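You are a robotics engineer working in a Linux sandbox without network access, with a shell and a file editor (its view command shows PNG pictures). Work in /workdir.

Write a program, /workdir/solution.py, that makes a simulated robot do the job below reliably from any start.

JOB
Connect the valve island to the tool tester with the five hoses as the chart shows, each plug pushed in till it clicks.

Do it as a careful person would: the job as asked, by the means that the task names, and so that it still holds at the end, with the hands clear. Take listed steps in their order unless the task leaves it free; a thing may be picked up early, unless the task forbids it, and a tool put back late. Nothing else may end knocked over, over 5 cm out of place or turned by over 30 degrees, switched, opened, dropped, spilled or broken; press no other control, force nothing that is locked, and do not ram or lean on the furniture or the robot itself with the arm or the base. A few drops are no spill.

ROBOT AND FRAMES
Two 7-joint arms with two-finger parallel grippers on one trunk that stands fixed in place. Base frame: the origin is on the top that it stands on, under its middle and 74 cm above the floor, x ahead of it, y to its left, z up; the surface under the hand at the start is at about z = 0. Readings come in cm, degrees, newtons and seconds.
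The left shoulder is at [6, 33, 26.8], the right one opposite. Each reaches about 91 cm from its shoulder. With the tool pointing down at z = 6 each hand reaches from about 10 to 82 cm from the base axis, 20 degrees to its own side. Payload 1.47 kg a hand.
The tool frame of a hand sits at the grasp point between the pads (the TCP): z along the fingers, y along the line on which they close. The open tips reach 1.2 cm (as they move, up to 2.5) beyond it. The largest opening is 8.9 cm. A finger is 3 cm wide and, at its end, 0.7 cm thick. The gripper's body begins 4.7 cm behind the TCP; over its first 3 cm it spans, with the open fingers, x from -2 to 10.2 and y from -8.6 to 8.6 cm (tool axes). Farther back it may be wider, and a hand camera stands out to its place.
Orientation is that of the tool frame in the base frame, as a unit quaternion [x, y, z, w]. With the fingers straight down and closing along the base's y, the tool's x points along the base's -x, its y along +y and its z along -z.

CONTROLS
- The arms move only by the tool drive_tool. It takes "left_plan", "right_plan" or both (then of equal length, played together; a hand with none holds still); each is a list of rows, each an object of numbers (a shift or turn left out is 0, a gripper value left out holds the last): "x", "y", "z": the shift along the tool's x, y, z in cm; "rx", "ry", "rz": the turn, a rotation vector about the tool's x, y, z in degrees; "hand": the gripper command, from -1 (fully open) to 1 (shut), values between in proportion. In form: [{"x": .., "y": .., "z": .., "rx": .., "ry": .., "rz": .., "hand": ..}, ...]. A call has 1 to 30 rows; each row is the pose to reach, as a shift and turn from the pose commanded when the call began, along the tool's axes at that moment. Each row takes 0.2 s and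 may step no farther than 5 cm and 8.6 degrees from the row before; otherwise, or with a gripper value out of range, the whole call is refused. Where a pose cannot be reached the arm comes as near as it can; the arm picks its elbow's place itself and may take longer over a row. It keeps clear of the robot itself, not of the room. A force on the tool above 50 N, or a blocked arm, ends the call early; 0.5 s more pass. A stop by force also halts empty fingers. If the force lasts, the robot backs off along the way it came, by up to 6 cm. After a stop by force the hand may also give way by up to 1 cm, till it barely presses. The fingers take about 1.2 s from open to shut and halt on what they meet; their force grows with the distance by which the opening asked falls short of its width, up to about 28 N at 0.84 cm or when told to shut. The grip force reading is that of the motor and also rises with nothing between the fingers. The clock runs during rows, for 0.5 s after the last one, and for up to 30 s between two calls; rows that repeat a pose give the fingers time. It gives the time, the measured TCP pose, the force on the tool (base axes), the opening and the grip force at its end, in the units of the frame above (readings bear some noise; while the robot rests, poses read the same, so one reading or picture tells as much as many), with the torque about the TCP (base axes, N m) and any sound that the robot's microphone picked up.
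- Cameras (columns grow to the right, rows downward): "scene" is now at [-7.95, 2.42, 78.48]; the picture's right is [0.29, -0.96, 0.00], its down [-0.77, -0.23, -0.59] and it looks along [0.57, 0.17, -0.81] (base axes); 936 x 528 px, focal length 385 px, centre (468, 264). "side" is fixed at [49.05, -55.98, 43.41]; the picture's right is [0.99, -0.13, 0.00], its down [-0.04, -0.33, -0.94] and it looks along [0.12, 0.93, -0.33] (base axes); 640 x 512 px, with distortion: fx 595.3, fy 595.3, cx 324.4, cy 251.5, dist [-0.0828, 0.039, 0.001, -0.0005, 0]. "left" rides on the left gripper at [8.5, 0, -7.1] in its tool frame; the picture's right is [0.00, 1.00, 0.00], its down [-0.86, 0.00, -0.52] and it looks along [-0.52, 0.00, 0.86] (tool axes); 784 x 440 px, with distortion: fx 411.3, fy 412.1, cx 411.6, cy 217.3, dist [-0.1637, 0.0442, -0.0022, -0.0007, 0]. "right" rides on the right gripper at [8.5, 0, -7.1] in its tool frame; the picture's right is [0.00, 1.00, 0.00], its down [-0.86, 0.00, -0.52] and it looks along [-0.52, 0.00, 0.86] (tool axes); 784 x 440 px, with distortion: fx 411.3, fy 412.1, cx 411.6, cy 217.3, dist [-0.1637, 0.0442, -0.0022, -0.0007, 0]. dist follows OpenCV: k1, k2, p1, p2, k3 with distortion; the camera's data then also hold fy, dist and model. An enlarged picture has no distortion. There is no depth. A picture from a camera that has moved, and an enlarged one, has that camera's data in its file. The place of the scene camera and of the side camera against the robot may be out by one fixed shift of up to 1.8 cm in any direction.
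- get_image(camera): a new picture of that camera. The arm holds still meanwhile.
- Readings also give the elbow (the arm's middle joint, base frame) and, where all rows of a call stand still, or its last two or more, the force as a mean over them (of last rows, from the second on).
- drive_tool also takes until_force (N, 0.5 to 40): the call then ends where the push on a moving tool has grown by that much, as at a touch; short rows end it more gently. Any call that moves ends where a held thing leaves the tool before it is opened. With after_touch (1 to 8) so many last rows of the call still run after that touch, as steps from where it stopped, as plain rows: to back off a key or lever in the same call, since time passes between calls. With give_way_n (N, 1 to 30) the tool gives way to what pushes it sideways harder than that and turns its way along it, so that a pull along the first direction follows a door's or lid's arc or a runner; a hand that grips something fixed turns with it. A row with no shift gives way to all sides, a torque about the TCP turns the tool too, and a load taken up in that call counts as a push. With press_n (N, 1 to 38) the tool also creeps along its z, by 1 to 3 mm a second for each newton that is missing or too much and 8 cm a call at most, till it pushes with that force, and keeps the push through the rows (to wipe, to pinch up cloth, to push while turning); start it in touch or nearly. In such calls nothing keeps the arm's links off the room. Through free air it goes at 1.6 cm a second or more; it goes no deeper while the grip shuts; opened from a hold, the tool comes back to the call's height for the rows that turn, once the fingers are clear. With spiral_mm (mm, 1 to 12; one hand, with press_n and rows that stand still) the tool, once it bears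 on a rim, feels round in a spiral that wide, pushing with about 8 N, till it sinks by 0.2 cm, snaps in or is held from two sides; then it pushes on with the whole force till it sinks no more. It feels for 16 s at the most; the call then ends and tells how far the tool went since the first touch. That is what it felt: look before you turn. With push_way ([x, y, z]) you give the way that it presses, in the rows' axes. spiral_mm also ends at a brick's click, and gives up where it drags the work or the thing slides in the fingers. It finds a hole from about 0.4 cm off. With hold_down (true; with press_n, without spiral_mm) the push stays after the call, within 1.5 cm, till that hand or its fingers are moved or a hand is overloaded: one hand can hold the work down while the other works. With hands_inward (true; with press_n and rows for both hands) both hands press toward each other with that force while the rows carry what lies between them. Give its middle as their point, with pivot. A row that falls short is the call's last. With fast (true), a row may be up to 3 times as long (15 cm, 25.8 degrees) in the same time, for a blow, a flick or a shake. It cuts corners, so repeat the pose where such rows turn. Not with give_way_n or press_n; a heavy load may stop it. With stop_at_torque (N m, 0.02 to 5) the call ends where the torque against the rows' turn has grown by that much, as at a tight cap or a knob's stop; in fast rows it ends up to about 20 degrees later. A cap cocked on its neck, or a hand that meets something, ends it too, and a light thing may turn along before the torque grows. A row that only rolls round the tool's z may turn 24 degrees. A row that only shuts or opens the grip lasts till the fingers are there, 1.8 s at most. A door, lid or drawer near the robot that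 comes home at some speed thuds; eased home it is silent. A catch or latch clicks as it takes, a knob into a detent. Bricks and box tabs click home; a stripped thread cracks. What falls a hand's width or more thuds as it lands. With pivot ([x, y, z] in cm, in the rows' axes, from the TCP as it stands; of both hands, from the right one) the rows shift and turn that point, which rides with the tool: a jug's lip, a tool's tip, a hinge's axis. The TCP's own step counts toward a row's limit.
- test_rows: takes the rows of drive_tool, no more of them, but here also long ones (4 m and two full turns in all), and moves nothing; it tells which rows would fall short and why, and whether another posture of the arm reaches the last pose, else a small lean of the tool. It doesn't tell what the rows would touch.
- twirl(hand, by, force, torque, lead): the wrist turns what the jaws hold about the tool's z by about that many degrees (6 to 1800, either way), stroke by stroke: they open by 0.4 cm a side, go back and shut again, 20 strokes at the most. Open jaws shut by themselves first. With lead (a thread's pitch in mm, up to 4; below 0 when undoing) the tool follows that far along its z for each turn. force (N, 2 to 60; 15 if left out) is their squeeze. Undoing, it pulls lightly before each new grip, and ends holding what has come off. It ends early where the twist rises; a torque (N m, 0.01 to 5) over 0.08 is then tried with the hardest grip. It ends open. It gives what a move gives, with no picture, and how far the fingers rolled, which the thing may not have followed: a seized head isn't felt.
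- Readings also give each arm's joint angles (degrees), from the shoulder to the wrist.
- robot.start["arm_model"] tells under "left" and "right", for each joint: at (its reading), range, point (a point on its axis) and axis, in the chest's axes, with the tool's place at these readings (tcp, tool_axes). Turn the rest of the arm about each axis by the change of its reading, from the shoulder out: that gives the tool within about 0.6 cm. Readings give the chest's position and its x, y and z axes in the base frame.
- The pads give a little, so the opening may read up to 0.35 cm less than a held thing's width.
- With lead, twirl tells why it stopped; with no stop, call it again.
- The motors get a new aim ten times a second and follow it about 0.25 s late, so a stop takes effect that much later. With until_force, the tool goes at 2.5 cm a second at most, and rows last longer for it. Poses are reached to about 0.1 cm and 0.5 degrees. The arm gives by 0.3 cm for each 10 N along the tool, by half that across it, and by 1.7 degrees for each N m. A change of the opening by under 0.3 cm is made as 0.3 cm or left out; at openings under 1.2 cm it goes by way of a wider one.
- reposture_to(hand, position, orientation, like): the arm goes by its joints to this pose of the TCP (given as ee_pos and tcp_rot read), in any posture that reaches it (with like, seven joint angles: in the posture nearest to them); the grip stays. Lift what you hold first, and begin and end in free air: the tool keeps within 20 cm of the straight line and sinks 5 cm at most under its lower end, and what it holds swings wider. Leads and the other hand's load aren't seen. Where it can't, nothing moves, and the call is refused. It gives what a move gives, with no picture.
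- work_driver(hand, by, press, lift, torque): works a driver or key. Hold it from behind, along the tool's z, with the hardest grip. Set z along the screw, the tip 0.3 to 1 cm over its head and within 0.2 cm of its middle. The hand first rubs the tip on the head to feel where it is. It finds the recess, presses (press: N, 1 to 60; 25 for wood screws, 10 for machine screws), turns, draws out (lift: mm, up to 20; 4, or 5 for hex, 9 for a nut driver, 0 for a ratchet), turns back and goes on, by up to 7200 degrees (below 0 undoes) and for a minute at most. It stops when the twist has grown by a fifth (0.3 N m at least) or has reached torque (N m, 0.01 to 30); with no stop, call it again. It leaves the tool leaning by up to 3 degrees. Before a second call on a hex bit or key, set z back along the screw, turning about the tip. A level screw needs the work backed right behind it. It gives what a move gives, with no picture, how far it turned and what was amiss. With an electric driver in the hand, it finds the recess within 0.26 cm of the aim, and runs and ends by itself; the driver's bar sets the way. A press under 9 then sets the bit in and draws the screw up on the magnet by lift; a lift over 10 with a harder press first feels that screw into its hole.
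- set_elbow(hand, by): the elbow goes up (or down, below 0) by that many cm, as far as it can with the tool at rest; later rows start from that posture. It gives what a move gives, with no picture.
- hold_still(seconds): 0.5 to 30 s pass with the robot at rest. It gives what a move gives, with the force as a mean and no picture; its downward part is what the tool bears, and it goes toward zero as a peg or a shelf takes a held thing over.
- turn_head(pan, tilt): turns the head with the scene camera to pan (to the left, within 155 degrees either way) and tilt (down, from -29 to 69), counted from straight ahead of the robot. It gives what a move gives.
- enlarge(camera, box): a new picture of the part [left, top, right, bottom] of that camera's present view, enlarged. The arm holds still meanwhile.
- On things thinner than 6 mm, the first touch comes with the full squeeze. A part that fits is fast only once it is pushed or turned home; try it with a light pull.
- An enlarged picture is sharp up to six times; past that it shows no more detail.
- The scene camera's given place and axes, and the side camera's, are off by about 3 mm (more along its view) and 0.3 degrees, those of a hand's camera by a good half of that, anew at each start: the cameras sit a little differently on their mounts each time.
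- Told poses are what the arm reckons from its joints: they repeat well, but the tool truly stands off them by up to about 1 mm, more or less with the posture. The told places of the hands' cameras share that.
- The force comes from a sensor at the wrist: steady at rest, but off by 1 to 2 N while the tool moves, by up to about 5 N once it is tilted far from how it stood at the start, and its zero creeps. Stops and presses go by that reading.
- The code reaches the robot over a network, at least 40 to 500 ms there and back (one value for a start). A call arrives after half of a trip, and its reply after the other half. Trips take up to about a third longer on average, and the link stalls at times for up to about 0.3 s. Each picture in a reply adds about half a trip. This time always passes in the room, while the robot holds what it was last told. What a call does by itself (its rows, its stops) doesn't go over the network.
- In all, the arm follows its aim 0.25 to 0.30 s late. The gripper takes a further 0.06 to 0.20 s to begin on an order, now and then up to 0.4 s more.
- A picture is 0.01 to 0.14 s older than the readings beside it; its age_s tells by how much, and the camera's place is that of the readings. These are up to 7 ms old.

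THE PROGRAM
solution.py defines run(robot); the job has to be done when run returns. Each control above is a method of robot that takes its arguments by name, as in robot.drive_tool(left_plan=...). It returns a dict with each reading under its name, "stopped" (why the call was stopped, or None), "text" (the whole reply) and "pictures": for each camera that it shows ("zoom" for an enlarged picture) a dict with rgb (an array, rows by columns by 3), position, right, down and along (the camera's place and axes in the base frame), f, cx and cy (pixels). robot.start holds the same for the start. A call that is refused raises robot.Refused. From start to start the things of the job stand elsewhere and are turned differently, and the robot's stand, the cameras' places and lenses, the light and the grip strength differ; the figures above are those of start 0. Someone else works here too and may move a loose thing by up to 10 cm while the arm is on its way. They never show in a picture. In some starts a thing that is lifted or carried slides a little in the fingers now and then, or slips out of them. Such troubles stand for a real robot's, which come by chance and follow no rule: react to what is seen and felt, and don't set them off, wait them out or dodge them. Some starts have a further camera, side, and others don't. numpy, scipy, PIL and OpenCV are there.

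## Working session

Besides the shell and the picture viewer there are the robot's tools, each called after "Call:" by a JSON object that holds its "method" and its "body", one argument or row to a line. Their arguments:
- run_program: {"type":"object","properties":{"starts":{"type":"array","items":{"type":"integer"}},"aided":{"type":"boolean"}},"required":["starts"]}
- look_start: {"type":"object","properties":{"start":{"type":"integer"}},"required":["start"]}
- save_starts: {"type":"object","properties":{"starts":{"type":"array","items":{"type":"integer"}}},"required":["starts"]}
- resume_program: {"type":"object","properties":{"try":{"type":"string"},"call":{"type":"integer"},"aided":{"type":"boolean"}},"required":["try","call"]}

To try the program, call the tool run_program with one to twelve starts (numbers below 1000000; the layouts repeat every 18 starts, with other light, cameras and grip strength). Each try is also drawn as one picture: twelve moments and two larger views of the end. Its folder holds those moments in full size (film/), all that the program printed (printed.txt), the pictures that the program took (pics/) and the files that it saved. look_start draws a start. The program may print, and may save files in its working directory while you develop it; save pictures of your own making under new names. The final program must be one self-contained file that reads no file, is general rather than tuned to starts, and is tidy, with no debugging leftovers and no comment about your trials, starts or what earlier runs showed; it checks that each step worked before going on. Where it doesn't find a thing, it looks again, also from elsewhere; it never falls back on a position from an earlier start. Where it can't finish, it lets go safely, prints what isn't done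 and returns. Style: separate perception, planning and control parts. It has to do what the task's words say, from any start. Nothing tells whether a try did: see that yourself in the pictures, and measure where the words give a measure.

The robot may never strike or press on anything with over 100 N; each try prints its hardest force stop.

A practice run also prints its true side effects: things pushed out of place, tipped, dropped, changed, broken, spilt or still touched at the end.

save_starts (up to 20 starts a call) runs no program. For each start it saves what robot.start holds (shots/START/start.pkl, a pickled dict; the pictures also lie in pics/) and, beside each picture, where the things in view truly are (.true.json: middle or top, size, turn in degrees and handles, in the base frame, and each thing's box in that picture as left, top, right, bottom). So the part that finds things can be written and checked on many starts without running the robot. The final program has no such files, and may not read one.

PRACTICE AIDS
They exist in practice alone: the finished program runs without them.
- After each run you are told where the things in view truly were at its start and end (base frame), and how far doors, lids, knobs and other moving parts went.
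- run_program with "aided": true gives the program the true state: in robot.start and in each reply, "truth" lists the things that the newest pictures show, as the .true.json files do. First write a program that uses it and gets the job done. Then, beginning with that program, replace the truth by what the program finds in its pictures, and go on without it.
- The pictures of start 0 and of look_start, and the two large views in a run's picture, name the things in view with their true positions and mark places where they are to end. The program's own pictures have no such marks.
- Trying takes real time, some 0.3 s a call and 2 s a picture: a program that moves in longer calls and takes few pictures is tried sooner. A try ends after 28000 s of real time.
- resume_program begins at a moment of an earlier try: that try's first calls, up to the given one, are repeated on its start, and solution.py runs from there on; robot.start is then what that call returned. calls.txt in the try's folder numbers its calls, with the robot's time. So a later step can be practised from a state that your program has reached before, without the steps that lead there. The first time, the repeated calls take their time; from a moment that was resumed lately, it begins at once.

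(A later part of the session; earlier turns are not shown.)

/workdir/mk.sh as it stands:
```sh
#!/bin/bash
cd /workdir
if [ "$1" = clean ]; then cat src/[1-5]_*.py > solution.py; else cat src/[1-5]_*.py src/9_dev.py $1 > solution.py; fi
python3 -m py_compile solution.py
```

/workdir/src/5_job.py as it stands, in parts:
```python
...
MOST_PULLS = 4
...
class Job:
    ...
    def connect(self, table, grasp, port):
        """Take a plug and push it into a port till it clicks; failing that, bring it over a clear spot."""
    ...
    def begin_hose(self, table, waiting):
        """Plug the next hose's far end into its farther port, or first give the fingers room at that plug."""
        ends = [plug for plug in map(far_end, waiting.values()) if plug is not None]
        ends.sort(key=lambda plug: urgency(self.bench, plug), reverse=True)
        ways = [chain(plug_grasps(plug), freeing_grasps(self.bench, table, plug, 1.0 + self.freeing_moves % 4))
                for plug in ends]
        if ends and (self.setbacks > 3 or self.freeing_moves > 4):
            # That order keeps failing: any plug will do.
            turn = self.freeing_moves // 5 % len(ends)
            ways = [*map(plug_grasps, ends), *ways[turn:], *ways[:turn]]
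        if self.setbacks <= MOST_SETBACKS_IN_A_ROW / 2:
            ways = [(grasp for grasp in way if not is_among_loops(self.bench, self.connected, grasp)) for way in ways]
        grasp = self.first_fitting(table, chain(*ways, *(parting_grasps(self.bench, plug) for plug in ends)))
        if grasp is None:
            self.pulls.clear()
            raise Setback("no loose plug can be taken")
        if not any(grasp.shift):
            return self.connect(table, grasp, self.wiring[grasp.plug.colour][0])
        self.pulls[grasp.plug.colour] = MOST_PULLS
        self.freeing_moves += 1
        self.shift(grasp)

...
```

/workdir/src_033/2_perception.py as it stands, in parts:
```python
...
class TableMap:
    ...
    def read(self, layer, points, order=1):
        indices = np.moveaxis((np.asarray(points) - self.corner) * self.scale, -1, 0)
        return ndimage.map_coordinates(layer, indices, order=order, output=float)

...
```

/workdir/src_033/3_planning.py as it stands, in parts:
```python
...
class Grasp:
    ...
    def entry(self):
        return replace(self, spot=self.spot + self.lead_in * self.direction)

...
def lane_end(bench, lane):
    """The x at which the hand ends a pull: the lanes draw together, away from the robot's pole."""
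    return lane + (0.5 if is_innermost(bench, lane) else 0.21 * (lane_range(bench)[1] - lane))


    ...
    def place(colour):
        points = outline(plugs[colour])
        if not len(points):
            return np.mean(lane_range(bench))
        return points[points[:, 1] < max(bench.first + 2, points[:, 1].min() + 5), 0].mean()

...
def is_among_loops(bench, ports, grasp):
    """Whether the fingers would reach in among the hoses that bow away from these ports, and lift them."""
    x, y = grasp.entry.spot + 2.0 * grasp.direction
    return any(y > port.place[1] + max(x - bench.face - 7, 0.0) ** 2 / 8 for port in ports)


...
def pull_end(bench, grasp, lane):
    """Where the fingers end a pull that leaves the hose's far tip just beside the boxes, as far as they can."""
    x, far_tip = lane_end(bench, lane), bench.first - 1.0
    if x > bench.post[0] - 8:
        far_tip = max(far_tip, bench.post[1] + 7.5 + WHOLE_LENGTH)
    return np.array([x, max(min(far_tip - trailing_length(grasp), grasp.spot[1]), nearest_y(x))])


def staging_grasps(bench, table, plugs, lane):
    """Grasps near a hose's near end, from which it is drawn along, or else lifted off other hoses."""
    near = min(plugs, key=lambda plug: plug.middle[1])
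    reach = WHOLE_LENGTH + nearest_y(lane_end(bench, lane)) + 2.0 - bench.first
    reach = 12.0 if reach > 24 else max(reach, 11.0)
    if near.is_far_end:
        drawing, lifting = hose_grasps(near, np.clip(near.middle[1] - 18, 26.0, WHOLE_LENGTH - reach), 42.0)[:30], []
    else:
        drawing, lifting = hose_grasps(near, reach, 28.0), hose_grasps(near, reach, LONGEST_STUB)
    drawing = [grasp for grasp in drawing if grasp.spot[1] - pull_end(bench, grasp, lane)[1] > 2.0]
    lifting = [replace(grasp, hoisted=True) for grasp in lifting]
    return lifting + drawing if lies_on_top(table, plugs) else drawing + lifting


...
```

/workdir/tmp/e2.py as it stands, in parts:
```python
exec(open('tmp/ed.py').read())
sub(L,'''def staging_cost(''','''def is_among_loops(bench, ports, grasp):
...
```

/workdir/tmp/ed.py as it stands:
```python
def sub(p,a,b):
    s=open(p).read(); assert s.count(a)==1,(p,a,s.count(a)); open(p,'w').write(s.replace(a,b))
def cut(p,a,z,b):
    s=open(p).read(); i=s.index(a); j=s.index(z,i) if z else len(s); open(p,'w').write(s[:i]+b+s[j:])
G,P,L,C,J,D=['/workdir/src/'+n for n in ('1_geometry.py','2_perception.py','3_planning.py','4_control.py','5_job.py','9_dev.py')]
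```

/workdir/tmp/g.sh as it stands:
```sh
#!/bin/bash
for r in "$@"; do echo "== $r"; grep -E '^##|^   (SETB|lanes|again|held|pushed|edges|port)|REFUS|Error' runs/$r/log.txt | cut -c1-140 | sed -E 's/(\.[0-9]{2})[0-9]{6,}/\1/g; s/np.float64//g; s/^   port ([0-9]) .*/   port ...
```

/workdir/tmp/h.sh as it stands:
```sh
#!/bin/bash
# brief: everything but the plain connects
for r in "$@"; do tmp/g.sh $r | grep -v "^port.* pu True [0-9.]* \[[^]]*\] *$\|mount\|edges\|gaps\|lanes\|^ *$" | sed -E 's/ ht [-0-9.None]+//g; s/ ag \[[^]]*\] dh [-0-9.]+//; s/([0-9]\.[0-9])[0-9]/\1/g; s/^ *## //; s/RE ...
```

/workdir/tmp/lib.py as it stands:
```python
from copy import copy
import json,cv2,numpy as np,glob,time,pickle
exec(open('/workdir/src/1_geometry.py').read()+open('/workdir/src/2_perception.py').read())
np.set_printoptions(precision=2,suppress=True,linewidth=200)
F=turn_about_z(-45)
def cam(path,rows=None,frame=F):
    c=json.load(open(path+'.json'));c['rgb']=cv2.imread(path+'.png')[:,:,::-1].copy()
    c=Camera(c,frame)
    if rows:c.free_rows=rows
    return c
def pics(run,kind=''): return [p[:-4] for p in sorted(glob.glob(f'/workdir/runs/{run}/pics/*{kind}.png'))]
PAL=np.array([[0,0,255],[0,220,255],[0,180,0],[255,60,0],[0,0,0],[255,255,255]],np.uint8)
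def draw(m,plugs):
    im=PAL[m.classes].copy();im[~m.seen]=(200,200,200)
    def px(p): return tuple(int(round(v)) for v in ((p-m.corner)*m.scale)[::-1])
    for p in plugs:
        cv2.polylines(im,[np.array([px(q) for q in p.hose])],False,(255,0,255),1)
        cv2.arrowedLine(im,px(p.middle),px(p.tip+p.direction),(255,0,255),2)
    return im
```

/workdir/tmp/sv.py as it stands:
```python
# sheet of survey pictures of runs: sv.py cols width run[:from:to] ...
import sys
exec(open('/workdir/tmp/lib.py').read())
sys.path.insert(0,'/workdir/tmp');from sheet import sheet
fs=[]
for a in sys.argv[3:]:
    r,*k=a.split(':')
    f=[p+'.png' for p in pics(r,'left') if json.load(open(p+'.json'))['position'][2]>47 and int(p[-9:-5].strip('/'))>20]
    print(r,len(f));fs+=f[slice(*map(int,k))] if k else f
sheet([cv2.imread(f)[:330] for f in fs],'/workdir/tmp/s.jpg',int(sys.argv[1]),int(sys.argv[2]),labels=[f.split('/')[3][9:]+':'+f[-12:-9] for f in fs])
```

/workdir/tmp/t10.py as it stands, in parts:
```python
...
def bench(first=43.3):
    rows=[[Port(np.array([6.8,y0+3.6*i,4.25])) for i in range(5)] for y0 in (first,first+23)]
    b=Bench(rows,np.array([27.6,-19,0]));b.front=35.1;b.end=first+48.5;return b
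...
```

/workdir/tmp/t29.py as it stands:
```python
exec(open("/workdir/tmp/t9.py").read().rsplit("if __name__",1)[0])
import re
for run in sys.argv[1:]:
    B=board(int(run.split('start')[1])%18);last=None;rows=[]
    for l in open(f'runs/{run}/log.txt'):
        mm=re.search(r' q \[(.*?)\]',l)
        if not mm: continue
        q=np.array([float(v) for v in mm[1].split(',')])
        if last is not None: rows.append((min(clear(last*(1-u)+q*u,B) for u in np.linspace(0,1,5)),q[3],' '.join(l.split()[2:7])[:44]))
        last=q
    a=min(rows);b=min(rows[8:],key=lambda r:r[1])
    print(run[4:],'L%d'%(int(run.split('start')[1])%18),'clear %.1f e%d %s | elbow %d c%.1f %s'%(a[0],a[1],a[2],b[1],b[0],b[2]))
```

Call:
{"method": "run_program", "body": {
  "starts": [123,143,115,152,113,132,135,129]
}}

```text
start 123: the program ran to its end; ended at 802 s after 610 calls; force stops 0; side effects: none; picture: runs/033_start123/film.png
truly, at the start (base frame, cm): blue hose middle [58.4, 29.3, 0.4]; blue hose plug middle [42.3, 13.0, 0.7], turned 136.0 degrees; blue hose plug middle [74.6, 45.4, 0.7], turned 135.0 degrees; green hose middle [50.2, 34.3, 0.4]; green hose plug middle [32.7, 19.9, 0.7], turned -60.0 degrees; green hose plug middle [63.6, 52.4, 0.7], turned -28.0 degrees; red hose middle [55.3, 19.3, 0.5]; red hose plug middle [36.8, 5.9, 0.7], turned 129.0 degrees; red hose plug middle [74.4, 31.7, 0.7], turned 122.0 degrees; yellow hose middle [47.8, 28.2, 0.4]; yellow hose plug middle [29.9, 14.0, 0.7], turned -51.0 degrees; yellow hose plug middle [65.8, 42.4, 0.7], turned -55.0 degrees; black hose middle [56.5, 18.0, 0.4]; black hose plug middle [42.6, -0.2, 0.7], turned -42.0 degrees; black hose plug middle [69.6, 36.8, 0.7], turned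 145.0 degrees; air line chart middle [37.3, 54.9, 16.8], turned 45.0 degrees
truly, at the end (base frame, cm): blue hose middle [52.5, 26.7, 3.3]; blue hose plug middle [36.2, 25.1, 4.1], turned 56.0 degrees; blue hose plug middle [55.0, 43.8, 4.2], turned 55.0 degrees; green hose middle [53.1, 25.8, 3.6]; green hose plug middle [38.7, 27.6, 4.2], turned 45.0 degrees; green hose plug middle [52.4, 41.3, 4.2], turned 61.0 degrees; red hose middle [57.7, 31.9, 3.0]; red hose plug middle [41.3, 30.1, 4.1], turned -152.0 degrees; red hose plug middle [60.1, 48.9, 4.2], turned 49.0 degrees; yellow hose middle [60.1, 34.4, 3.4]; yellow hose plug middle [43.8, 32.7, 4.1], turned 118.0 degrees; yellow hose plug middle [62.6, 51.5, 4.1], turned 50.0 degrees; black hose middle [59.3, 31.8, 2.3]; black hose plug middle [46.4, 35.2, 4.1], turned 71.0 degrees; black hose plug middle [57.5, 46.4, 4.1], turned 57.0 degrees; air line chart middle [37.3, 54.9, 16.8], turned 45.0 degrees
All five hoses are connected as the chart shows.

start 143: the program ran to its end; ended at 795 s after 551 calls; force stops 0; side effects: none; picture: runs/033_start143/film.png
truly, at the start (base frame, cm): blue hose middle [47.4, 25.3, 0.6]; blue hose plug middle [35.0, 6.1, 0.7], turned 141.0 degrees; blue hose plug middle [57.1, 45.9, 0.8], turned 134.0 degrees; green hose middle [52.9, 38.0, 0.4]; green hose plug middle [38.8, 20.1, 0.7], turned -39.0 degrees; green hose plug middle [67.2, 55.8, 0.7], turned -37.0 degrees; red hose middle [59.1, 19.6, 0.4]; red hose plug middle [42.8, 3.5, 0.7], turned 134.0 degrees; red hose plug middle [75.5, 35.4, 0.7], turned 134.0 degrees; yellow hose middle [49.5, 28.4, 0.4]; yellow hose plug middle [33.4, 12.2, 0.7], turned -42.0 degrees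; yellow hose plug middle [65.8, 44.3, 0.7], turned -43.0 degrees; black hose middle [62.8, 27.8, 0.4]; black hose plug middle [46.6, 11.6, 0.7], turned -45.0 degrees; black hose plug middle [79.2, 43.7, 0.7], turned 135.0 degrees; air line chart middle [34.2, 57.8, 16.8], turned 29.0 degrees
truly, at the end (base frame, cm): blue hose middle [52.4, 26.7, 3.0]; blue hose plug middle [36.2, 25.0, 4.1], turned 56.0 degrees; blue hose plug middle [55.0, 43.8, 4.1], turned 65.0 degrees; green hose middle [53.2, 25.8, 3.3]; green hose plug middle [38.7, 27.6, 4.1], turned 51.0 degrees; green hose plug middle [52.4, 41.3, 4.1], turned 57.0 degrees; red hose middle [58.2, 32.8, 2.3]; red hose plug middle [41.3, 30.2, 4.2], turned -127.0 degrees; red hose plug middle [60.1, 49.0, 4.2], turned -132.0 degrees; yellow hose middle [60.1, 34.4, 3.3]; yellow hose plug middle [43.8, 32.7, 4.2], turned 63.0 degrees; yellow hose plug middle [62.6, 51.5, 4.1], turned 52.0 degrees; black hose middle [59.4, 31.8, 2.4]; black hose plug middle [46.4, 35.2, 4.1], turned 59.0 degrees; black hose plug middle [57.6, 46.4, 4.1], turned 61.0 degrees; air line chart middle [34.2, 57.8, 16.8], turned 29.0 degrees
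All five hoses are connected as the chart shows.

start 115: the program ran to its end; ended at 852 s after 521 calls; force stops 0; side effects: none; picture: runs/033_start115/film.png
truly, at the start (base frame, cm): blue hose middle [57.1, 26.9, 0.4]; blue hose plug middle [41.2, 10.4, 0.7], turned -47.0 degrees; blue hose plug middle [72.9, 43.4, 0.7], turned 135.0 degrees; green hose middle [52.8, 33.1, 0.4]; green hose plug middle [36.8, 17.1, 0.7], turned 140.0 degrees; green hose plug middle [69.6, 48.4, 0.7], turned -43.0 degrees; red hose middle [64.8, 22.2, 0.4]; red hose plug middle [49.2, 5.5, 0.7], turned 137.0 degrees; red hose plug middle [80.5, 38.8, 0.7], turned 137.0 degrees; yellow hose middle [56.1, 36.0, 0.7]; yellow hose plug middle [45.2, 15.9, 0.8], turned -35.0 degrees; yellow hose plug middle [68.4, 55.3, 0.7], turned -35.0 degrees; black hose middle [59.9, 24.6, 0.4]; black hose plug middle [44.4, 7.9, 0.7], turned -43.0 degrees; black hose plug middle [75.6, 41.3, 0.7], turned 137.0 degrees; air line chart middle [30.2, 54.0, 16.8], turned 65.0 degrees
truly, at the end (base frame, cm): blue hose middle [56.6, 31.1, 2.8]; blue hose plug middle [39.7, 28.6, 4.2], turned 44.0 degrees; blue hose plug middle [58.5, 47.4, 4.2], turned -134.0 degrees; green hose middle [57.9, 30.7, 3.1]; green hose plug middle [42.2, 31.1, 4.2], turned -10.0 degrees; green hose plug middle [56.0, 44.9, 4.2], turned 15.0 degrees; red hose middle [61.7, 36.4, 2.2]; red hose plug middle [44.8, 33.7, 4.2], turned 26.0 degrees; red hose plug middle [63.6, 52.5, 4.2], turned -133.0 degrees; yellow hose middle [63.7, 37.9, 3.3]; yellow hose plug middle [47.4, 36.2, 4.1], turned -151.0 degrees; yellow hose plug middle [66.2, 55.0, 4.2], turned 48.0 degrees; black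 hose middle [63.0, 35.5, 2.3]; black hose plug middle [49.9, 38.7, 4.1], turned -150.0 degrees; black hose plug middle [61.1, 50.0, 4.2], turned 48.0 degrees; air line chart middle [30.2, 54.0, 16.8], turned 65.0 degrees
All five hoses are connected as the chart shows.

start 152: the program ran to its end; ended at 923 s after 556 calls; force stops 0; side effects: none; picture: runs/033_start152/film.png
truly, at the start (base frame, cm): blue hose middle [58.4, 29.3, 0.4]; blue hose plug middle [42.3, 13.0, 0.7], turned -45.0 degrees; blue hose plug middle [74.6, 45.4, 0.7], turned -45.0 degrees; green hose middle [50.7, 36.8, 0.4]; green hose plug middle [33.8, 21.4, 0.7], turned 131.0 degrees; green hose plug middle [67.7, 52.0, 0.7], turned 132.0 degrees; red hose middle [52.9, 23.6, 0.6]; red hose plug middle [42.0, 3.7, 0.7], turned 141.0 degrees; red hose plug middle [57.8, 45.5, 0.8], turned 154.0 degrees; yellow hose middle [53.2, 29.9, 0.4]; yellow hose plug middle [37.6, 13.2, 0.7], turned -43.0 degrees; yellow hose plug middle [68.9, 46.4, 0.7], turned -44.0 degrees; black hose middle [65.8, 23.3, 0.4]; black hose plug middle [50.4, 6.4, 0.7], turned 136.0 degrees; black hose plug middle [80.6, 40.7, 0.7], turned 142.0 degrees; air line chart middle [30.7, 46.8, 16.8], turned 47.0 degrees
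truly, at the end (base frame, cm): blue hose middle [52.4, 26.7, 3.0]; blue hose plug middle [36.2, 25.1, 4.1], turned 51.0 degrees; blue hose plug middle [55.0, 43.8, 4.1], turned -147.0 degrees; green hose middle [53.2, 25.8, 3.4]; green hose plug middle [38.7, 27.6, 4.1], turned 52.0 degrees; green hose plug middle [52.5, 41.3, 4.2], turned 60.0 degrees; red hose middle [57.7, 31.8, 3.2]; red hose plug middle [41.3, 30.1, 4.1], turned 171.0 degrees; red hose plug middle [60.1, 48.9, 4.1], turned 51.0 degrees; yellow hose middle [60.2, 34.4, 3.3]; yellow hose plug middle [43.8, 32.7, 4.1], turned -145.0 degrees; yellow hose plug middle [62.6, 51.5, 4.2], turned 48.0 degrees; black hose middle [59.3, 31.8, 2.3]; black hose plug middle [46.4, 35.2, 4.1], turned 56.0 degrees; black hose plug middle [57.6, 46.4, 4.1], turned 61.0 degrees; air line chart middle [30.7, 46.8, 16.8], turned 47.0 degrees
All five hoses are connected as the chart shows.

start 113: the program ran to its end; ended at 666 s after 525 calls; force stops 0; side effects: none; picture: runs/033_start113/film.png
truly, at the start (base frame, cm): blue hose middle [48.3, 28.4, 0.6]; blue hose plug middle [37.9, 8.0, 0.7], turned 151.0 degrees; blue hose plug middle [59.3, 48.5, 0.7], turned 147.0 degrees; green hose middle [52.4, 35.4, 0.4]; green hose plug middle [37.4, 18.4, 0.7], turned 142.0 degrees; green hose plug middle [68.5, 51.5, 0.7], turned 136.0 degrees; red hose middle [62.2, 20.6, 0.4]; red hose plug middle [47.1, 3.4, 0.7], turned 138.0 degrees; red hose plug middle [77.4, 37.6, 0.7], turned 138.0 degrees; yellow hose middle [54.9, 32.7, 0.5]; yellow hose plug middle [38.5, 16.8, 0.8], turned 155.0 degrees; yellow hose plug middle [70.8, 49.1, 0.7], turned 138.0 degrees; black hose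 middle [60.0, 26.1, 0.4]; black hose plug middle [44.6, 9.2, 0.7], turned -43.0 degrees; black hose plug middle [75.5, 42.8, 0.7], turned 137.0 degrees; air line chart middle [31.2, 54.9, 16.8], turned 63.0 degrees
truly, at the end (base frame, cm): blue hose middle [52.3, 27.0, 2.4]; blue hose plug middle [36.2, 25.1, 4.1], turned 48.0 degrees; blue hose plug middle [55.0, 43.9, 4.2], turned -138.0 degrees; green hose middle [53.1, 25.8, 3.1]; green hose plug middle [38.7, 27.6, 4.2], turned 50.0 degrees; green hose plug middle [52.5, 41.3, 4.2], turned 58.0 degrees; red hose middle [58.2, 32.9, 2.2]; red hose plug middle [41.3, 30.2, 4.2], turned 15.0 degrees; red hose plug middle [60.1, 49.0, 4.2], turned -132.0 degrees; yellow hose middle [60.0, 34.4, 2.9]; yellow hose plug middle [43.9, 32.7, 4.1], turned 57.0 degrees; yellow hose plug middle [62.6, 51.5, 4.2], turned 50.0 degrees; black hose middle [59.5, 31.8, 2.8]; black hose plug middle [46.4, 35.2, 4.1], turned 56.0 degrees; black hose plug middle [57.6, 46.4, 4.1], turned 53.0 degrees; air line chart middle [31.2, 54.9, 16.8], turned 63.0 degrees
All five hoses are connected as the chart shows.

start 132: the program ran to its end; ended at 873 s after 690 calls; force stops 0; side effects: none; picture: runs/033_start132/film.png
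truly, at the start (base frame, cm): blue hose middle [59.8, 29.6, 0.4]; blue hose plug middle [43.7, 13.4, 0.7], turned 135.0 degrees; blue hose plug middle [76.0, 45.7, 0.7], turned 135.0 degrees; green hose middle [51.6, 33.8, 0.4]; green hose plug middle [34.2, 18.9, 0.8], turned 166.0 degrees; green hose plug middle [68.2, 49.5, 0.7], turned 134.0 degrees; red hose middle [61.1, 17.4, 0.4]; red hose plug middle [43.9, 2.4, 0.7], turned 131.0 degrees; red hose plug middle [78.4, 32.4, 0.7], turned 131.0 degrees; yellow hose middle [42.2, 25.9, 0.6]; yellow hose plug middle [28.9, 7.3, 0.7], turned 145.0 degrees; yellow hose plug middle [55.9, 44.2, 0.7], turned 142.0 degrees; black hose middle [61.2, 26.4, 0.4]; black hose plug middle [45.2, 10.2, 0.7], turned -46.0 degrees; black hose plug middle [77.5, 42.5, 0.7], turned 135.0 degrees; air line chart middle [32.5, 54.1, 16.8], turned 58.0 degrees
truly, at the end (base frame, cm): blue hose middle [53.5, 28.0, 3.3]; blue hose plug middle [36.2, 25.1, 4.2], turned -135.0 degrees; blue hose plug middle [55.0, 43.9, 4.2], turned -5.0 degrees; green hose middle [54.3, 28.0, 2.7]; green hose plug middle [38.7, 27.6, 4.2], turned -134.0 degrees; green hose plug middle [52.4, 41.3, 4.2], turned 89.0 degrees; red hose middle [58.2, 32.9, 2.0]; red hose plug middle [41.3, 30.2, 4.2], turned -117.0 degrees; red hose plug middle [60.1, 48.9, 4.2], turned -129.0 degrees; yellow hose middle [60.2, 34.3, 3.4]; yellow hose plug middle [43.9, 32.7, 4.1], turned -154.0 degrees; yellow hose plug middle [62.6, 51.5, 4.1], turned 49.0 degrees; black hose middle [59.4, 31.8, 2.4]; black hose plug middle [46.4, 35.2, 4.1], turned 85.0 degrees; black hose plug middle [57.5, 46.4, 4.1], turned 52.0 degrees; air line chart middle [32.5,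 54.1, 16.8], turned 58.0 degrees
All five hoses are connected as the chart shows.

start 135: the program ran to its end; ended at 715 s after 513 calls; force stops 0; side effects: none; picture: runs/033_start135/film.png
truly, at the start (base frame, cm): blue hose middle [55.1, 19.1, 0.4]; blue hose plug middle [41.5, 0.8, 0.7], turned -40.0 degrees; blue hose plug middle [65.5, 39.0, 0.7], turned -19.0 degrees; green hose middle [51.0, 36.8, 0.4]; green hose plug middle [37.0, 19.1, 0.7], turned 148.0 degrees; green hose plug middle [66.9, 53.0, 0.7], turned 136.0 degrees; red hose middle [57.7, 11.5, 0.4]; red hose plug middle [41.5, -4.7, 0.7], turned 135.0 degrees; red hose plug middle [73.9, 27.5, 0.7], turned 135.0 degrees; yellow hose middle [44.7, 25.6, 0.5]; yellow hose plug middle [33.2, 5.8, 0.7], turned -33.0 degrees; yellow hose plug middle [56.8, 45.0, 0.8], turned -14.0 degrees; black hose middle [59.6, 27.5, 0.5]; black hose plug middle [41.8, 13.2, 0.7], turned 133.0 degrees; black hose plug middle [78.2, 40.6, 0.7], turned 125.0 degrees; air line chart middle [30.8, 53.6, 16.8], turned 58.0 degrees
truly, at the end (base frame, cm): blue hose middle [52.4, 26.8, 2.6]; blue hose plug middle [36.2, 25.1, 4.1], turned 63.0 degrees; blue hose plug middle [55.0, 43.8, 4.2], turned 55.0 degrees; green hose middle [53.1, 25.8, 3.1]; green hose plug middle [38.7, 27.6, 4.1], turned 54.0 degrees; green hose plug middle [52.4, 41.3, 4.1], turned 60.0 degrees; red hose middle [58.2, 32.8, 2.2]; red hose plug middle [41.3, 30.1, 4.2], turned -122.0 degrees; red hose plug middle [60.1, 49.0, 4.2], turned -133.0 degrees; yellow hose middle [60.1, 34.4, 3.3]; yellow hose plug middle [43.8, 32.7, 4.1], turned 99.0 degrees; yellow hose plug middle [62.6, 51.5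, 4.2], turned 50.0 degrees; black hose middle [59.3, 31.8, 2.4]; black hose plug middle [46.4, 35.2, 4.1], turned 57.0 degrees; black hose plug middle [57.5, 46.4, 4.2], turned 54.0 degrees; air line chart middle [30.8, 53.6, 16.8], turned 58.0 degrees
All five hoses are connected as the chart shows.

start 129: the program ran to its end; ended at 991 s after 574 calls; force stops 0; side effects: none; picture: runs/033_start129/film.png
truly, at the start (base frame, cm): blue hose middle [59.3, 29.1, 0.4]; blue hose plug middle [43.2, 12.8, 0.7], turned 135.0 degrees; blue hose plug middle [75.4, 45.2, 0.7], turned 135.0 degrees; green hose middle [52.8, 38.2, 0.5]; green hose plug middle [38.0, 21.0, 0.8], turned 166.0 degrees; green hose plug middle [69.6, 53.5, 0.7], turned 131.0 degrees; red hose middle [59.4, 16.5, 0.4]; red hose plug middle [43.0, 0.5, 0.7], turned 133.0 degrees; red hose plug middle [75.7, 32.5, 0.7], turned 135.0 degrees; yellow hose middle [41.9, 29.0, 0.5]; yellow hose plug middle [24.8, 13.8, 0.7], turned -51.0 degrees; yellow hose plug middle [57.3, 45.8, 0.8], turned -15.0 degrees; black hose middle [62.3, 23.5, 0.4]; black hose plug middle [47.2, 6.3, 0.7], turned 140.0 degrees; black hose plug middle [77.6, 40.4, 0.7], turned 139.0 degrees; air line chart middle [35.1, 58.2, 16.8], turned 41.0 degrees
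truly, at the end (base frame, cm): blue hose middle [53.3, 27.6, 2.9]; blue hose plug middle [36.2, 25.1, 4.2], turned -131.0 degrees; blue hose plug middle [55.0, 43.9, 4.2], turned -68.0 degrees; green hose middle [53.0, 25.7, 3.1]; green hose plug middle [38.7, 27.6, 4.1], turned 54.0 degrees; green hose plug middle [52.4, 41.3, 4.1], turned 61.0 degrees; red hose middle [58.3, 32.8, 2.4]; red hose plug middle [41.3, 30.2, 4.2], turned -130.0 degrees; red hose plug middle [60.1, 48.9, 4.2], turned -131.0 degrees; yellow hose middle [60.9, 35.4, 2.2]; yellow hose plug middle [43.8, 32.7, 4.2], turned -133.0 degrees; yellow hose plug middle [62.6, 51.5, 4.2], turned 36.0 degrees; black hose middle [59.3, 31.8, 2.4]; black hose plug middle [46.4, 35.2, 4.1], turned 56.0 degrees; black hose plug middle [57.5, 46.4, 4.1], turned 63.0 degrees; air line chart middle [35.1, 58.2, 16.8], turned 41.0 degrees
All five hoses are connected as the chart shows.
```

```bash
cd /workdir; tmp/h.sh $(cd runs; ls -d 033*) | sed -E 's/pu False -?0.0 \[[^]]*\]/x/g; s/pu True [0-9.]+ \[[^]]*\]/ok/g; s/ h-?[0-9]+//g'; grep -h "heard" runs/03[23]*/log.txt | grep -oE "heard.*" | sed -E 's/[0-9.]+//g' | cut -c1-80 | sort | uniq -c | sort -rn | head; python3 tmp/t29.py $(cd runs; ls -d 033*) | cut -c1-150
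```

```text
== 033_start113;red [30.1 45.3] r12.2;black [24.2 47.8] r12.2;yellow [15.7 61.5] r25.1;blue [17.4 43.1] r13.9;green [14.5 44.2] r13.1;blue [26.8 42.7] r9.9 shift [2.7 1.4] 11.7;yellow [25.1 41.0] r-0.3 shift [3. -0.] 0.0;yellow [25.1 55.8] r13.0 shift [2.4 1.2] 19.2;green [11.1 25.5] r14.7;
== 033_start115;red [30.5 46.9] r10.7;yellow [18.0 51.8] r11.4 HOIST;green [13.6 61.1] r25.9;blue [21.8 44.7] r10.7;black [25.1 46.8] r12.2;black [23.1 21.6] r32.3;blue [17.3 47.3] r10.7 shift [10.0 1.6] 26.6;!! no loose plug can be taken;green [15.1 21.6] r30.6;
== 033_start123;red [22.5 34.9] r7.5 HOIST;red [24.6 20.8] r25.9;yellow [12.2 38.1] r9.9 HOIST;!! the fingers came down on something;yellow [12.1 38.1] r9.9 HOIST;yellow [16.1 21.3] r25.9;blue [20.4 49.6] r13.0;black [29.5 37.5] r10.7;green [8.9 37.2] r2.7 roll-16;black [28.7 43.3] r-0.3 shift [0. 7.] 0.0;red [25.0 32.9] r12.2 shift [-6. 0.] 0.0;red [20.6 45.5] r-0.3 shift [0. 7.] 0.0;blue [20.6 20.0] r25.9;green [10.4 34.1] r13.1;
== 033_start129;blue [21.4 49.5] r12.2;black [27.0 51.6] r16.2;red [30.2 40.6] r12.2;green [12.1 42.2] r2.7 roll-16;yellow [11.3 26.2] r31.5;green [13.8 20.6] r32.2;port9 ## yellow [17.2 43.5] r3.5 pu False 0.6 [-1.0 0.1 -0.2];reseat 9 0.5 ok;green [19.5 18.6] r14.7 HOIST;black [24.9 12.0] r13.1;red [24.1 48.5] r9.1 shift [5.6 2.0] 8.8;black [25.5 42.1] r-0.3 shift [4. -0.] 0.0;
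== 033_start132;red [29.6 43.0] r13.1;blue [21.0 50.6] r13.1;black [24.3 49.6] r13.0;yellow [13.7 34.0] r11.5;green [13.6 53.2] r25.1;green [15.1 46.7] r2.7 shift [4.8 -3.] 0.0;green [15.8 26.9] r20.2;port5 ## green [14.8 40.5] r3.5;!! a plug didn't go in;green [8.1 27.4] r38.6;green [11.1 24.2] r11.5 HOIST;green [10.9 24.9] r12.2 HOIST;green [9.9 24.8] r12.2 HOIST;!! the green hose's free end is out of sight;!! the green hose's free end can't be reached;green [13.8 55.8] r27.5 shift [12.0 -3.0] 47.3;yellow [16. 19.9] r25.9;port9 ## yellow [18.1 38.7] r3.5;!! the yellow hose doesn't lie as it did;black [21.2 40.9] r-0.3 shift [1. 7.] 0.0;
== 033_start135;yellow [16.3 38.4] r13.9 HOIST;black [20.6 49.5] r13.0 HOIST;REF;blue [27.6 40.1] r13.1;red [32.4 36.4] r13.0;green [12.2 44.5] r8.2 roll11;yellow [11.4 34.3] r8.2 shift [3. -1.] 0.0;green [10.1 30.3] r14.7;
== 033_start143;red [27.6 42.5] r12.2;blue [19.3 38.7] r12.2 HOIST;REF;black [24.5 51.0] r12.2;yellow [15.1 36.2] r6.7 HOIST;yellow [15.0 27.3] r22.6;green [12.8 45.3] r6.6 roll6;black [21.8 42.2] r-0.3 shift [4. -0.] 0.0;blue [19.8 42.3] r-0.3 shift [4. -0.] 0.0;green [10.3 31.1] r13.9;
== 033_start152;red [25.8 42.] r12.3 HOIST;yellow [16.5 47.9] r14.6 HOIST;blue [20.5 49.0] r12.2;black [30.4 50.8] r13.1;green [12.2 67.0] r20.3 roll11 shift [7.6 -3.] 0.0;green [13.5 48.1] r13.9;blue [20.2 42.6] r13.1 shift [7.2 3.8] 21.7;port3 ## yellow [24.9 46.8] r3.5 pu False 0.9 [-1.4 0.0 -0.1];reseat 3 0.4 ok;green [10.9 24.9] r14.7;
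    140 heard: snap
start113 L5 clear 9.0 e80 travel<make_room<learn_bench p [19.98 50.01  | elbow 67 c10.6 travel<search_ports<learn_bench p [19.06 68.
start115 L7 clear 7.3 e66 travel<measure_ports<learn_bench p [11.55 78 | elbow 66 c9.3 travel<search_ports<learn_bench p [19.11 68.
start123 L15 clear 14.6 e80 travel<make_room<learn_bench p [20.01 50.01  | elbow 67 c15.8 travel<search_ports<learn_bench p [18.97 68.
start129 L3 clear 17.2 e80 travel<make_room<learn_bench p [19.98 49.96  | elbow 67 c18.6 travel<search_ports<learn_bench p [19.08 67.
start132 L6 clear 9.9 e80 travel<make_room<learn_bench p [19.95 49.99  | elbow 67 c11.0 travel<search_ports<learn_bench p [19.1 68.0
start135 L9 clear 8.3 e80 travel<make_room<learn_bench p [20.04 50.01  | elbow 67 c9.7 travel<search_ports<learn_bench p [19.1 67.9
start143 L17 clear 19.6 e80 travel<make_room<learn_bench p [20.05 49.99  | elbow 67 c21.2 travel<search_ports<learn_bench p [19.06 67.
start152 L8 clear 4.3 e79 travel<make_room<learn_bench p [20.03 50.01  | elbow 66 c5.2 travel<search_ports<learn_bench p [19.18 67.
```

```bash
cd /workdir && python3 tmp/sv.py 3 600 033_start132:3:21; grep -n -A26 "take green \[14.8" runs/033_start132/log.txt | cut -c1-150 | grep -v plugs | head -30
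```

```text
033_start132 25
321:## take green [14.87 40.52] r3.5 h-101  
322-230 307.8 travel<look_again<g p [14.54 38.85 12.53] h-101 F [-0.14 -0.14  0.6 ] w 2.31 q [141, 40, -110, 149, 41, 49, -147]
323-231 get_image look<look_again<g<take
325-   again [0.52 0.99] dh 0.0
326-232 309.5 follow<take<g p [15.12 40.22 10.19] h-101 F [0.21 0.07 0.3 ] w 2.58 q [134, 35, -103, 149, 41, 43, -148]
327-233 310.7 follow<touch_down<take p [15.36 40.97  4.26] h-101 F [-0.07  0.07  0.2 ] w 2.58 q [115, 28, -81, 150, 44, 29, -149]
328-234 313.0 nudge<touch_down<take p [15.41 41.27  2.68] h-101 F [ 0.42 -0.28  0.9 ] w 2.58 q  stopped in row 9 (left hand): the force on the tool ch
329-235 313.8 nudge<touch_down<take p [15.37 41.3   2.8 ] h-101 F [0.35 0.35 0.5 ] w 2.58 q 
330-236 315.2 nudge<close_on<take p [15.35 41.3   2.8 ] h-101 F [0.32 0.42 0.46] w 1.39 q 
331-237 316.6 follow<connect<g p [15.4  41.25 10.03] h-101 F [0.28 0.   0.6 ] w 1.39 q [132, 32, -102, 149, 38, 41, -147]
332-238 318.1 travel<connect<g p [15.48 53.35 10.  ] h-85 F [ 0.35 -0.21  0.3 ] w 1.39 q [96, 50, -89, 134, 56, 56, -158]
333-239 319.2 travel<connect<g p [15.5  59.18  9.96] h-85 F [0.  0.  0.1] w 1.39 q [82, 50, -84, 127, 56, 56, -163]
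334-240 321.6 travel<connect<g p [14.59 66.23 10.02] h-0 F [-0.28 -0.42  0.2 ] w 1.39 q [60, 61, -81, 106, 56, 75, -83]
335-   tip [-3.38  0.    2.58]
336-241 enlarge zoom<see_slide<g<insert
337-   held tip -4.360000000000024
338-242 322.5 follow<connect<g p [14.6  66.22 10.04] h-0 F [-0.07 -0.07  0.5 ] w 1.39 q [61, 61, -81, 106, 56, 75, -83]
339-243 324.9 travel<connect<g p [15.5 59.2 10. ] h-85 F [0.49 0.49 0.3 ] w 1.39 q [83, 50, -84, 127, 56, 56, -163]
340-244 325.9 follow<connect<g p [15.5  62.21  9.97] h-85 F [0.14 0.28 0.1 ] w 1.39 q [76, 50, -81, 123, 56, 55, -165]
341-   SETBACK a plug didn't go in
342-245 328.9 nudge<lay_down<let_go p [15.39 62.31  4.06] h-85 F [0.07 0.21 0.2 ] w 1.39 q 
343-246 330.2 nudge<grip<lay_down p [15.38 62.29  3.95] h-85 F [-0.11  0.17  0.36] w 2.35 q 
344-247 331.2 nudge<lay_down<let_go p [15.37 62.3   5.3 ] h-85 F [0.14 0.   0.2 ] w 2.35 q 
345-248 332.4 nudge<grip<lay_down p [15.36 62.3   5.26] h-85 F [ 0.11 -0.03  0.48] w 4.15 q 
346-249 334.0 follow<rise<let_go p [15.5 62.2 20. ] h-85 F [0.64 0.35 0.6 ] w 4.15 q [81, 47, -95, 117, 46, 67, -161]
347-250 335.2 follow<rise<survey p [15.48 62.22 19.97] h-85 F [0.18 0.16 0.54] w 2.35 q [81, 47, -95, 117, 46, 67, -161]
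```

View /workdir/tmp/s.jpg

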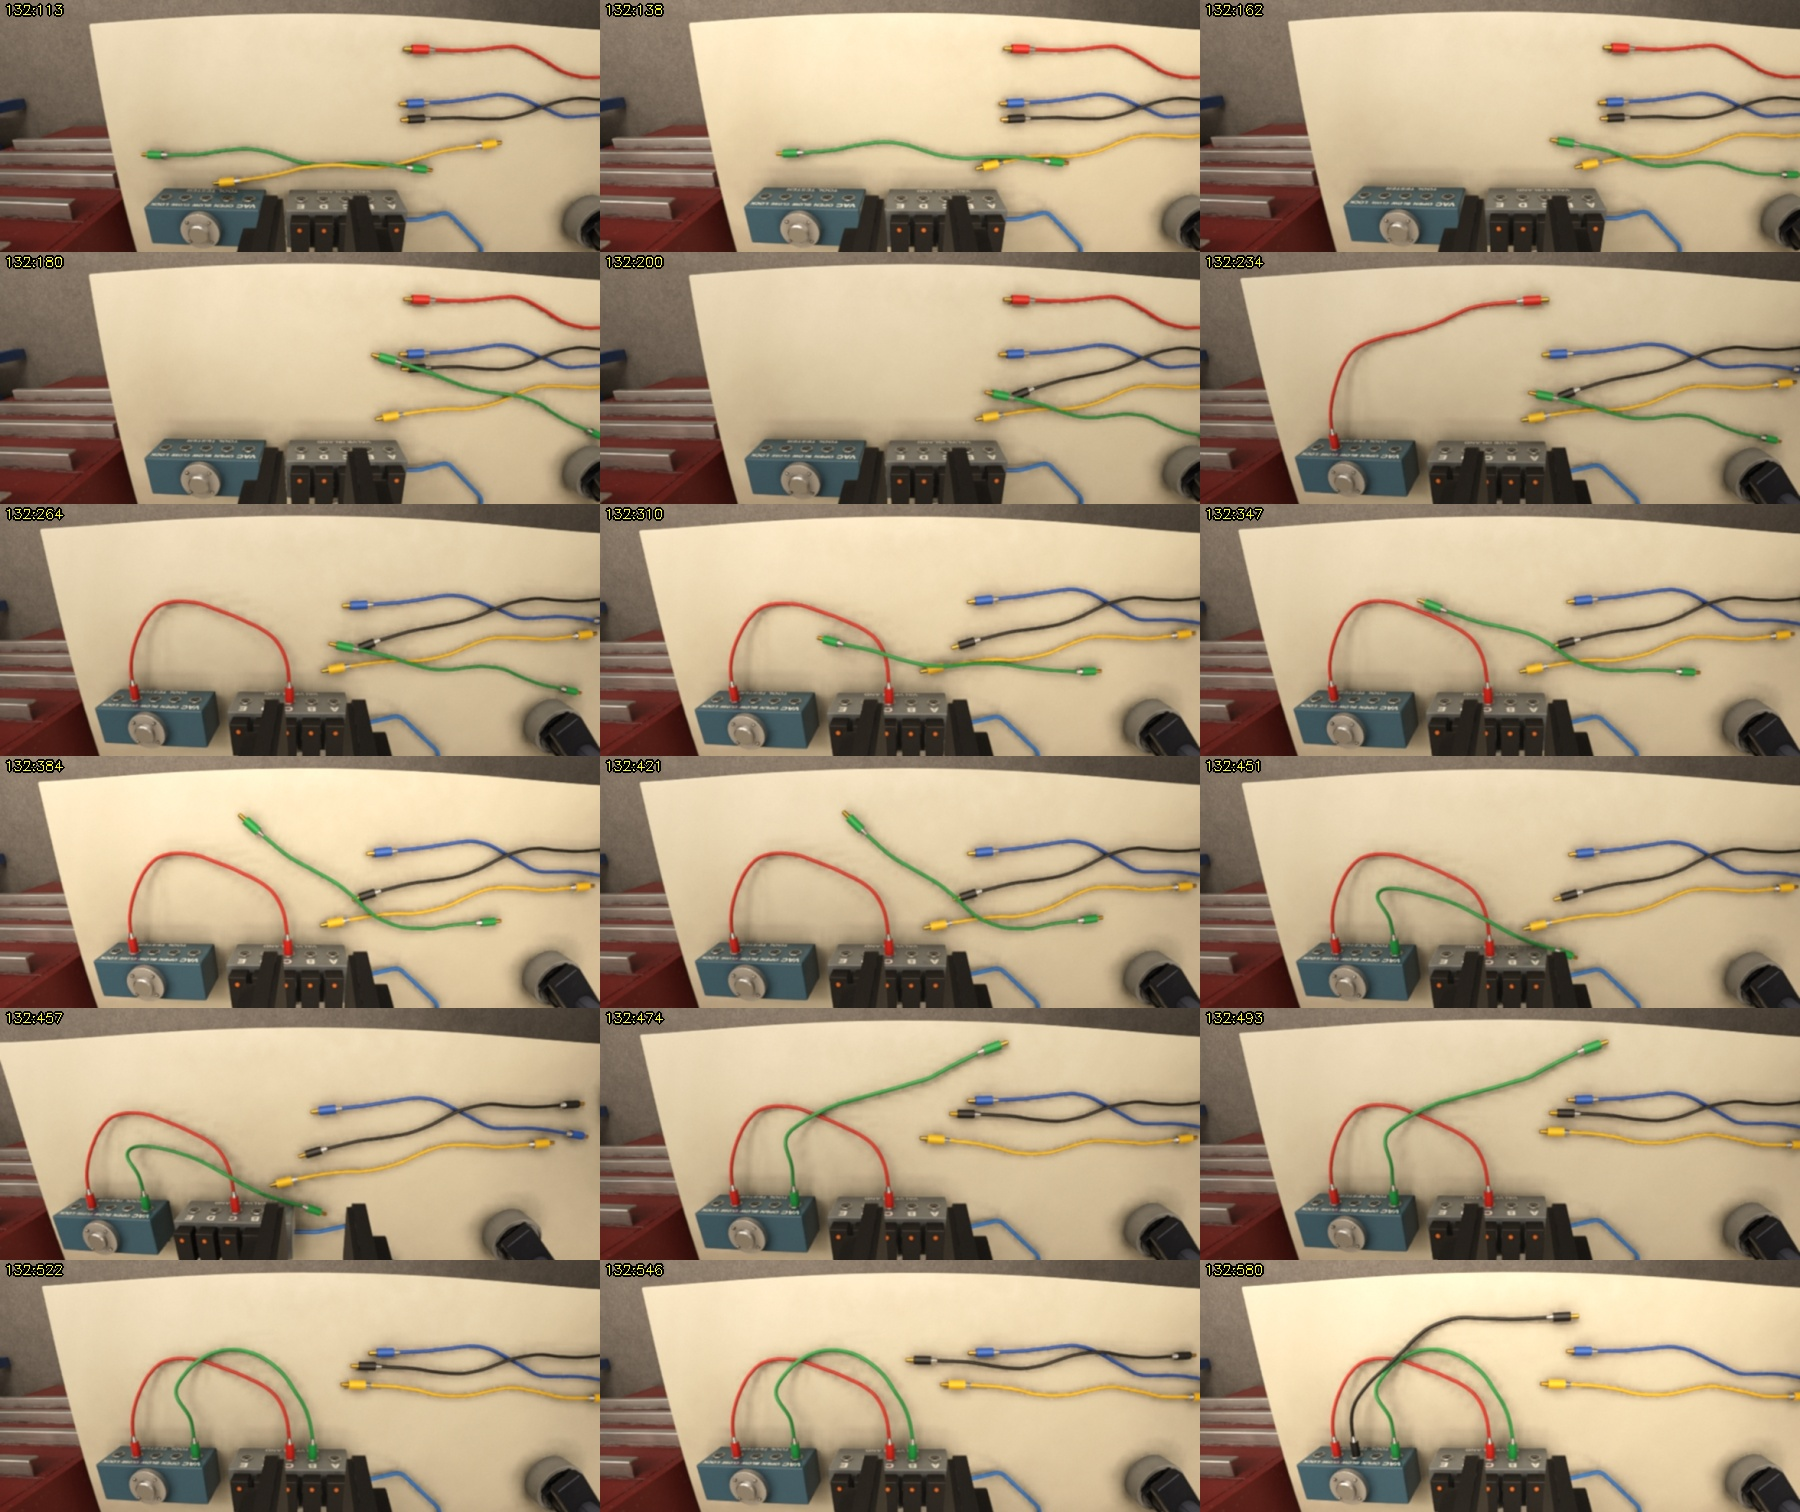

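```bash
cd /workdir && cat > tmp/e1.py <<'EOF'
exec(open('tmp/ed.py').read())
sub(L,'''    drawing = [grasp for grasp in drawing if grasp.spot[1] - pull_end(bench, grasp, lane)[1] > 2.0]
    lifting = [replace(grasp, hoisted=True) for grasp in lifting]
''','''    drawing = [grasp for grasp in drawing if gains_ground(bench, grasp, lane)]
    lifting = [replace(grasp, hoisted=True) for grasp in lifting
               if gains_ground(bench, grasp, lane) or abs(grasp.spot[0] - lane_end(bench, lane)) > 2.5]
''')
sub(L,'''def staging_grasps(''','''def gains_ground(bench, grasp, lane):
    return grasp.spot[1] - pull_end(bench, grasp, lane)[1] > 2.0


def staging_grasps(''')
sub(L,'''    """Whether the fingers would reach in among the hoses that bow away from these ports, and lift them."""
    x, y = grasp.entry.spot + 2.0 * grasp.direction
    return any(y > port.place[1] + max(x - bench.face - 7, 0.0) ** 2 / 8 for port in ports)
''','''    """Whether a grasp would reach in under the hoses that bow away from these ports, and lift them."""
    x, y = grasp.entry.spot + 2.0 * grasp.direction
    lifts_freely = not any(grasp.shift) and grasp.plug.covered < 0.3
    return not lifts_freely and any(y > port.place[1] + max(x - bench.face - 7, 0.0) ** 2 / 8 for port in ports)
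''')
sub(J,'''        if not any(grasp.shift):
            return self.connect(table, grasp, self.wiring[grasp.plug.colour][0])
        self.pulls[grasp.plug.colour] = MOST_PULLS
''','''        self.pulls[grasp.plug.colour] = MOST_PULLS      # it is not to be drawn aside again
        if not any(grasp.shift):
            return self.connect(table, grasp, self.wiring[grasp.plug.colour][0])
''')
EOF
python3 tmp/e1.py; cat tmp/res.py; grep -n "survey" runs/033_start132/log.txt | grep get_image | sed -n 8,12p
```

```text
# res.py RUN CALL [steps]: writes tmp/x3.py, which rebuilds the job's state at that call, and builds
import re,sys,pickle,subprocess,numpy as np
run,call=sys.argv[1],int(sys.argv[2]);steps=int(sys.argv[3]) if len(sys.argv)>3 else 90
s=open(f'/workdir/runs/{run}/log.txt').read();s=s[:re.search(rf'\n{call+1} ',s).start()]
num=lambda t:[float(v) for v in re.findall(r'-?\d+\.?\d*(?:e-?\d+)?',t.replace('float64',''))]
fine=sorted([num(x) for x in re.findall(r'   fine \[(.*)\]',s)],key=lambda r:r[1])
conn=[int(b[0]) for b in s.split('\n   port ')[1:] if 'pushed True' in b]
st=pickle.load(open(f'/workdir/shots/{int(run.split("start")[1])%18}/start.pkl','rb'))
lanes=re.findall(r'   lanes (.*)',s)[-1]
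open('/workdir/tmp/x3.py','w').write(f'''
MOST_STEPS={steps}
_ji=Job.__init__
def _resume(self,robot):
    robot.start={{'arm_model':{st['arm_model']!r},**robot.start,'pictures':{{'scene':{{'position':{list(map(float,st['pictures']['scene']['position']))}}},'left':None,'right':None}}}}
    _ji(self,robot)
    self.arm.mount_error=np.array({num(re.search(r'## mount (.*)',s)[1])})
    self.bench=Bench([[Port(p) for p in np.linspace(r[:3],r[3:],5)] for r in {fine}],np.array([27.6,-19,0]))
    self.bench.front,self.bench.end={num(re.search(r'   edges (.*)',s)[1])}
    P=self.bench.ports
    self.wiring={{COLOURS.index(c):[P[i] for i in v] for c,v in dict(blue=[6,0],green=[5,1],red=[8,2],yellow=[9,3],black=[7,4]).items()}}
    self.connected={{P[i] for i in {conn}}};self.seated=set(self.connected)
    self.lanes={{COLOURS.index(c):v for c,v in {lanes}.items()}}
    self.aim_errors=dict.fromkeys(P,np.array({num((re.findall(r'   aim (.*)',s) or ['-0.1 0 -0.08'])[-1])}))
Job.__init__=_resume
''')
subprocess.run(['/workdir/mk.sh','tmp/x3.py'])
229:169 get_image look<survey<handle_next<advance
274:201 get_image look<survey<handle_next<advance
315:229 get_image look<survey<handle_next<advance
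349:252 get_image look<survey<handle_next<advance
374:271 get_image look<survey<handle_next<advance
```

```bash
cd /workdir && python3 tmp/res.py 033_start132 250 && sed -i 's/^Job.__init__=_resume/    self.pulls[2]=MOST_PULLS\nJob.__init__=_resume/' tmp/x3.py && ./mk.sh tmp/x3.py && tail -5 solution.py
```

```text
    self.connected={P[i] for i in [8, 2]};self.seated=set(self.connected)
    self.lanes={COLOURS.index(c):v for c,v in {'green': 10.5, 'yellow': 14.7, 'blue': 19.0, 'black': 23.2, 'red': 27.5}.items()}
    self.aim_errors=dict.fromkeys(P,np.array([-0.14, -0.03, -0.06]))
    self.pulls[2]=MOST_PULLS
Job.__init__=_resume
```

Call:
{"method": "resume_program", "body": {
  "try": "033_start132",
  "call": 250
}}

```text
start 132: the program ran to its end; ended at 852 s after 426 calls; force stops 0; side effects: none; picture: runs/034_start132/film.png
truly, at the start (base frame, cm): blue hose middle [59.8, 29.6, 0.4]; blue hose plug middle [43.7, 13.4, 0.7], turned 135.0 degrees; blue hose plug middle [76.0, 45.7, 0.7], turned 135.0 degrees; green hose middle [51.6, 33.8, 0.4]; green hose plug middle [34.2, 18.9, 0.8], turned 166.0 degrees; green hose plug middle [68.2, 49.5, 0.7], turned 134.0 degrees; red hose middle [61.1, 17.4, 0.4]; red hose plug middle [43.9, 2.4, 0.7], turned 131.0 degrees; red hose plug middle [78.4, 32.4, 0.7], turned 131.0 degrees; yellow hose middle [42.2, 25.9, 0.6]; yellow hose plug middle [28.9, 7.3, 0.7], turned 145.0 degrees; yellow hose plug middle [55.9, 44.2, 0.7], turned 142.0 degrees; black hose middle [61.2, 26.4, 0.4]; black hose plug middle [45.2, 10.2, 0.7], turned -46.0 degrees; black hose plug middle [77.5, 42.5, 0.7], turned 135.0 degrees; air line chart middle [32.5, 54.1, 16.8], turned 58.0 degrees
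truly, at the end (base frame, cm): blue hose middle [53.3, 27.6, 3.1]; blue hose plug middle [36.2, 25.1, 4.2], turned -134.0 degrees; blue hose plug middle [55.0, 43.9, 4.2], turned -44.0 degrees; green hose middle [52.9, 25.9, 2.4]; green hose plug middle [38.8, 27.6, 4.1], turned 64.0 degrees; green hose plug middle [52.4, 41.3, 4.2], turned 48.0 degrees; red hose middle [58.3, 32.8, 2.3]; red hose plug middle [41.3, 30.2, 4.2], turned -119.0 degrees; red hose plug middle [60.1, 49.0, 4.2], turned -129.0 degrees; yellow hose middle [60.2, 34.4, 3.3]; yellow hose plug middle [43.8, 32.7, 4.1], turned -153.0 degrees; yellow hose plug middle [62.6, 51.5, 4.1], turned 49.0 degrees; black hose middle [59.4, 31.9, 2.5]; black hose plug middle [46.4, 35.2, 4.1], turned -157.0 degrees; black hose plug middle [57.5, 46.4, 4.2], turned 49.0 degrees; air line chart middle [32.5, 54.1, 16.8], turned 58.0 degrees
All five hoses are connected as the chart shows.
```

```bash
cd /workdir && ./mk.sh; tmp/h.sh 034_start132 | sed -E 's/pu False -?0.0 \[[^]]*\]/x/g; s/pu True [0-9.]+ \[[^]]*\]/ok/g; s/ h-?[0-9]+//g'; python3 tmp/sv.py 3 560 034_start132:0:9
```

```text
== 034_start132;yellow [15.6 20.1] r25.9;port5 ## green [15.9 61.3] r3.5 pu False 0.8 [-1.5 -0.0 0.1];green [17.7 43.4] r15.5;green [10.9 26.4] r17.9;green [10.9 26.5] r20.2;green [12.6 26.3] r22.7;green [21.3 41.9] r16.2 shift [6.0 3.8] 26.8;black [18.5 41.1] r-0.3 shift [3. 4.] 0.0;
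034_start132 16
```

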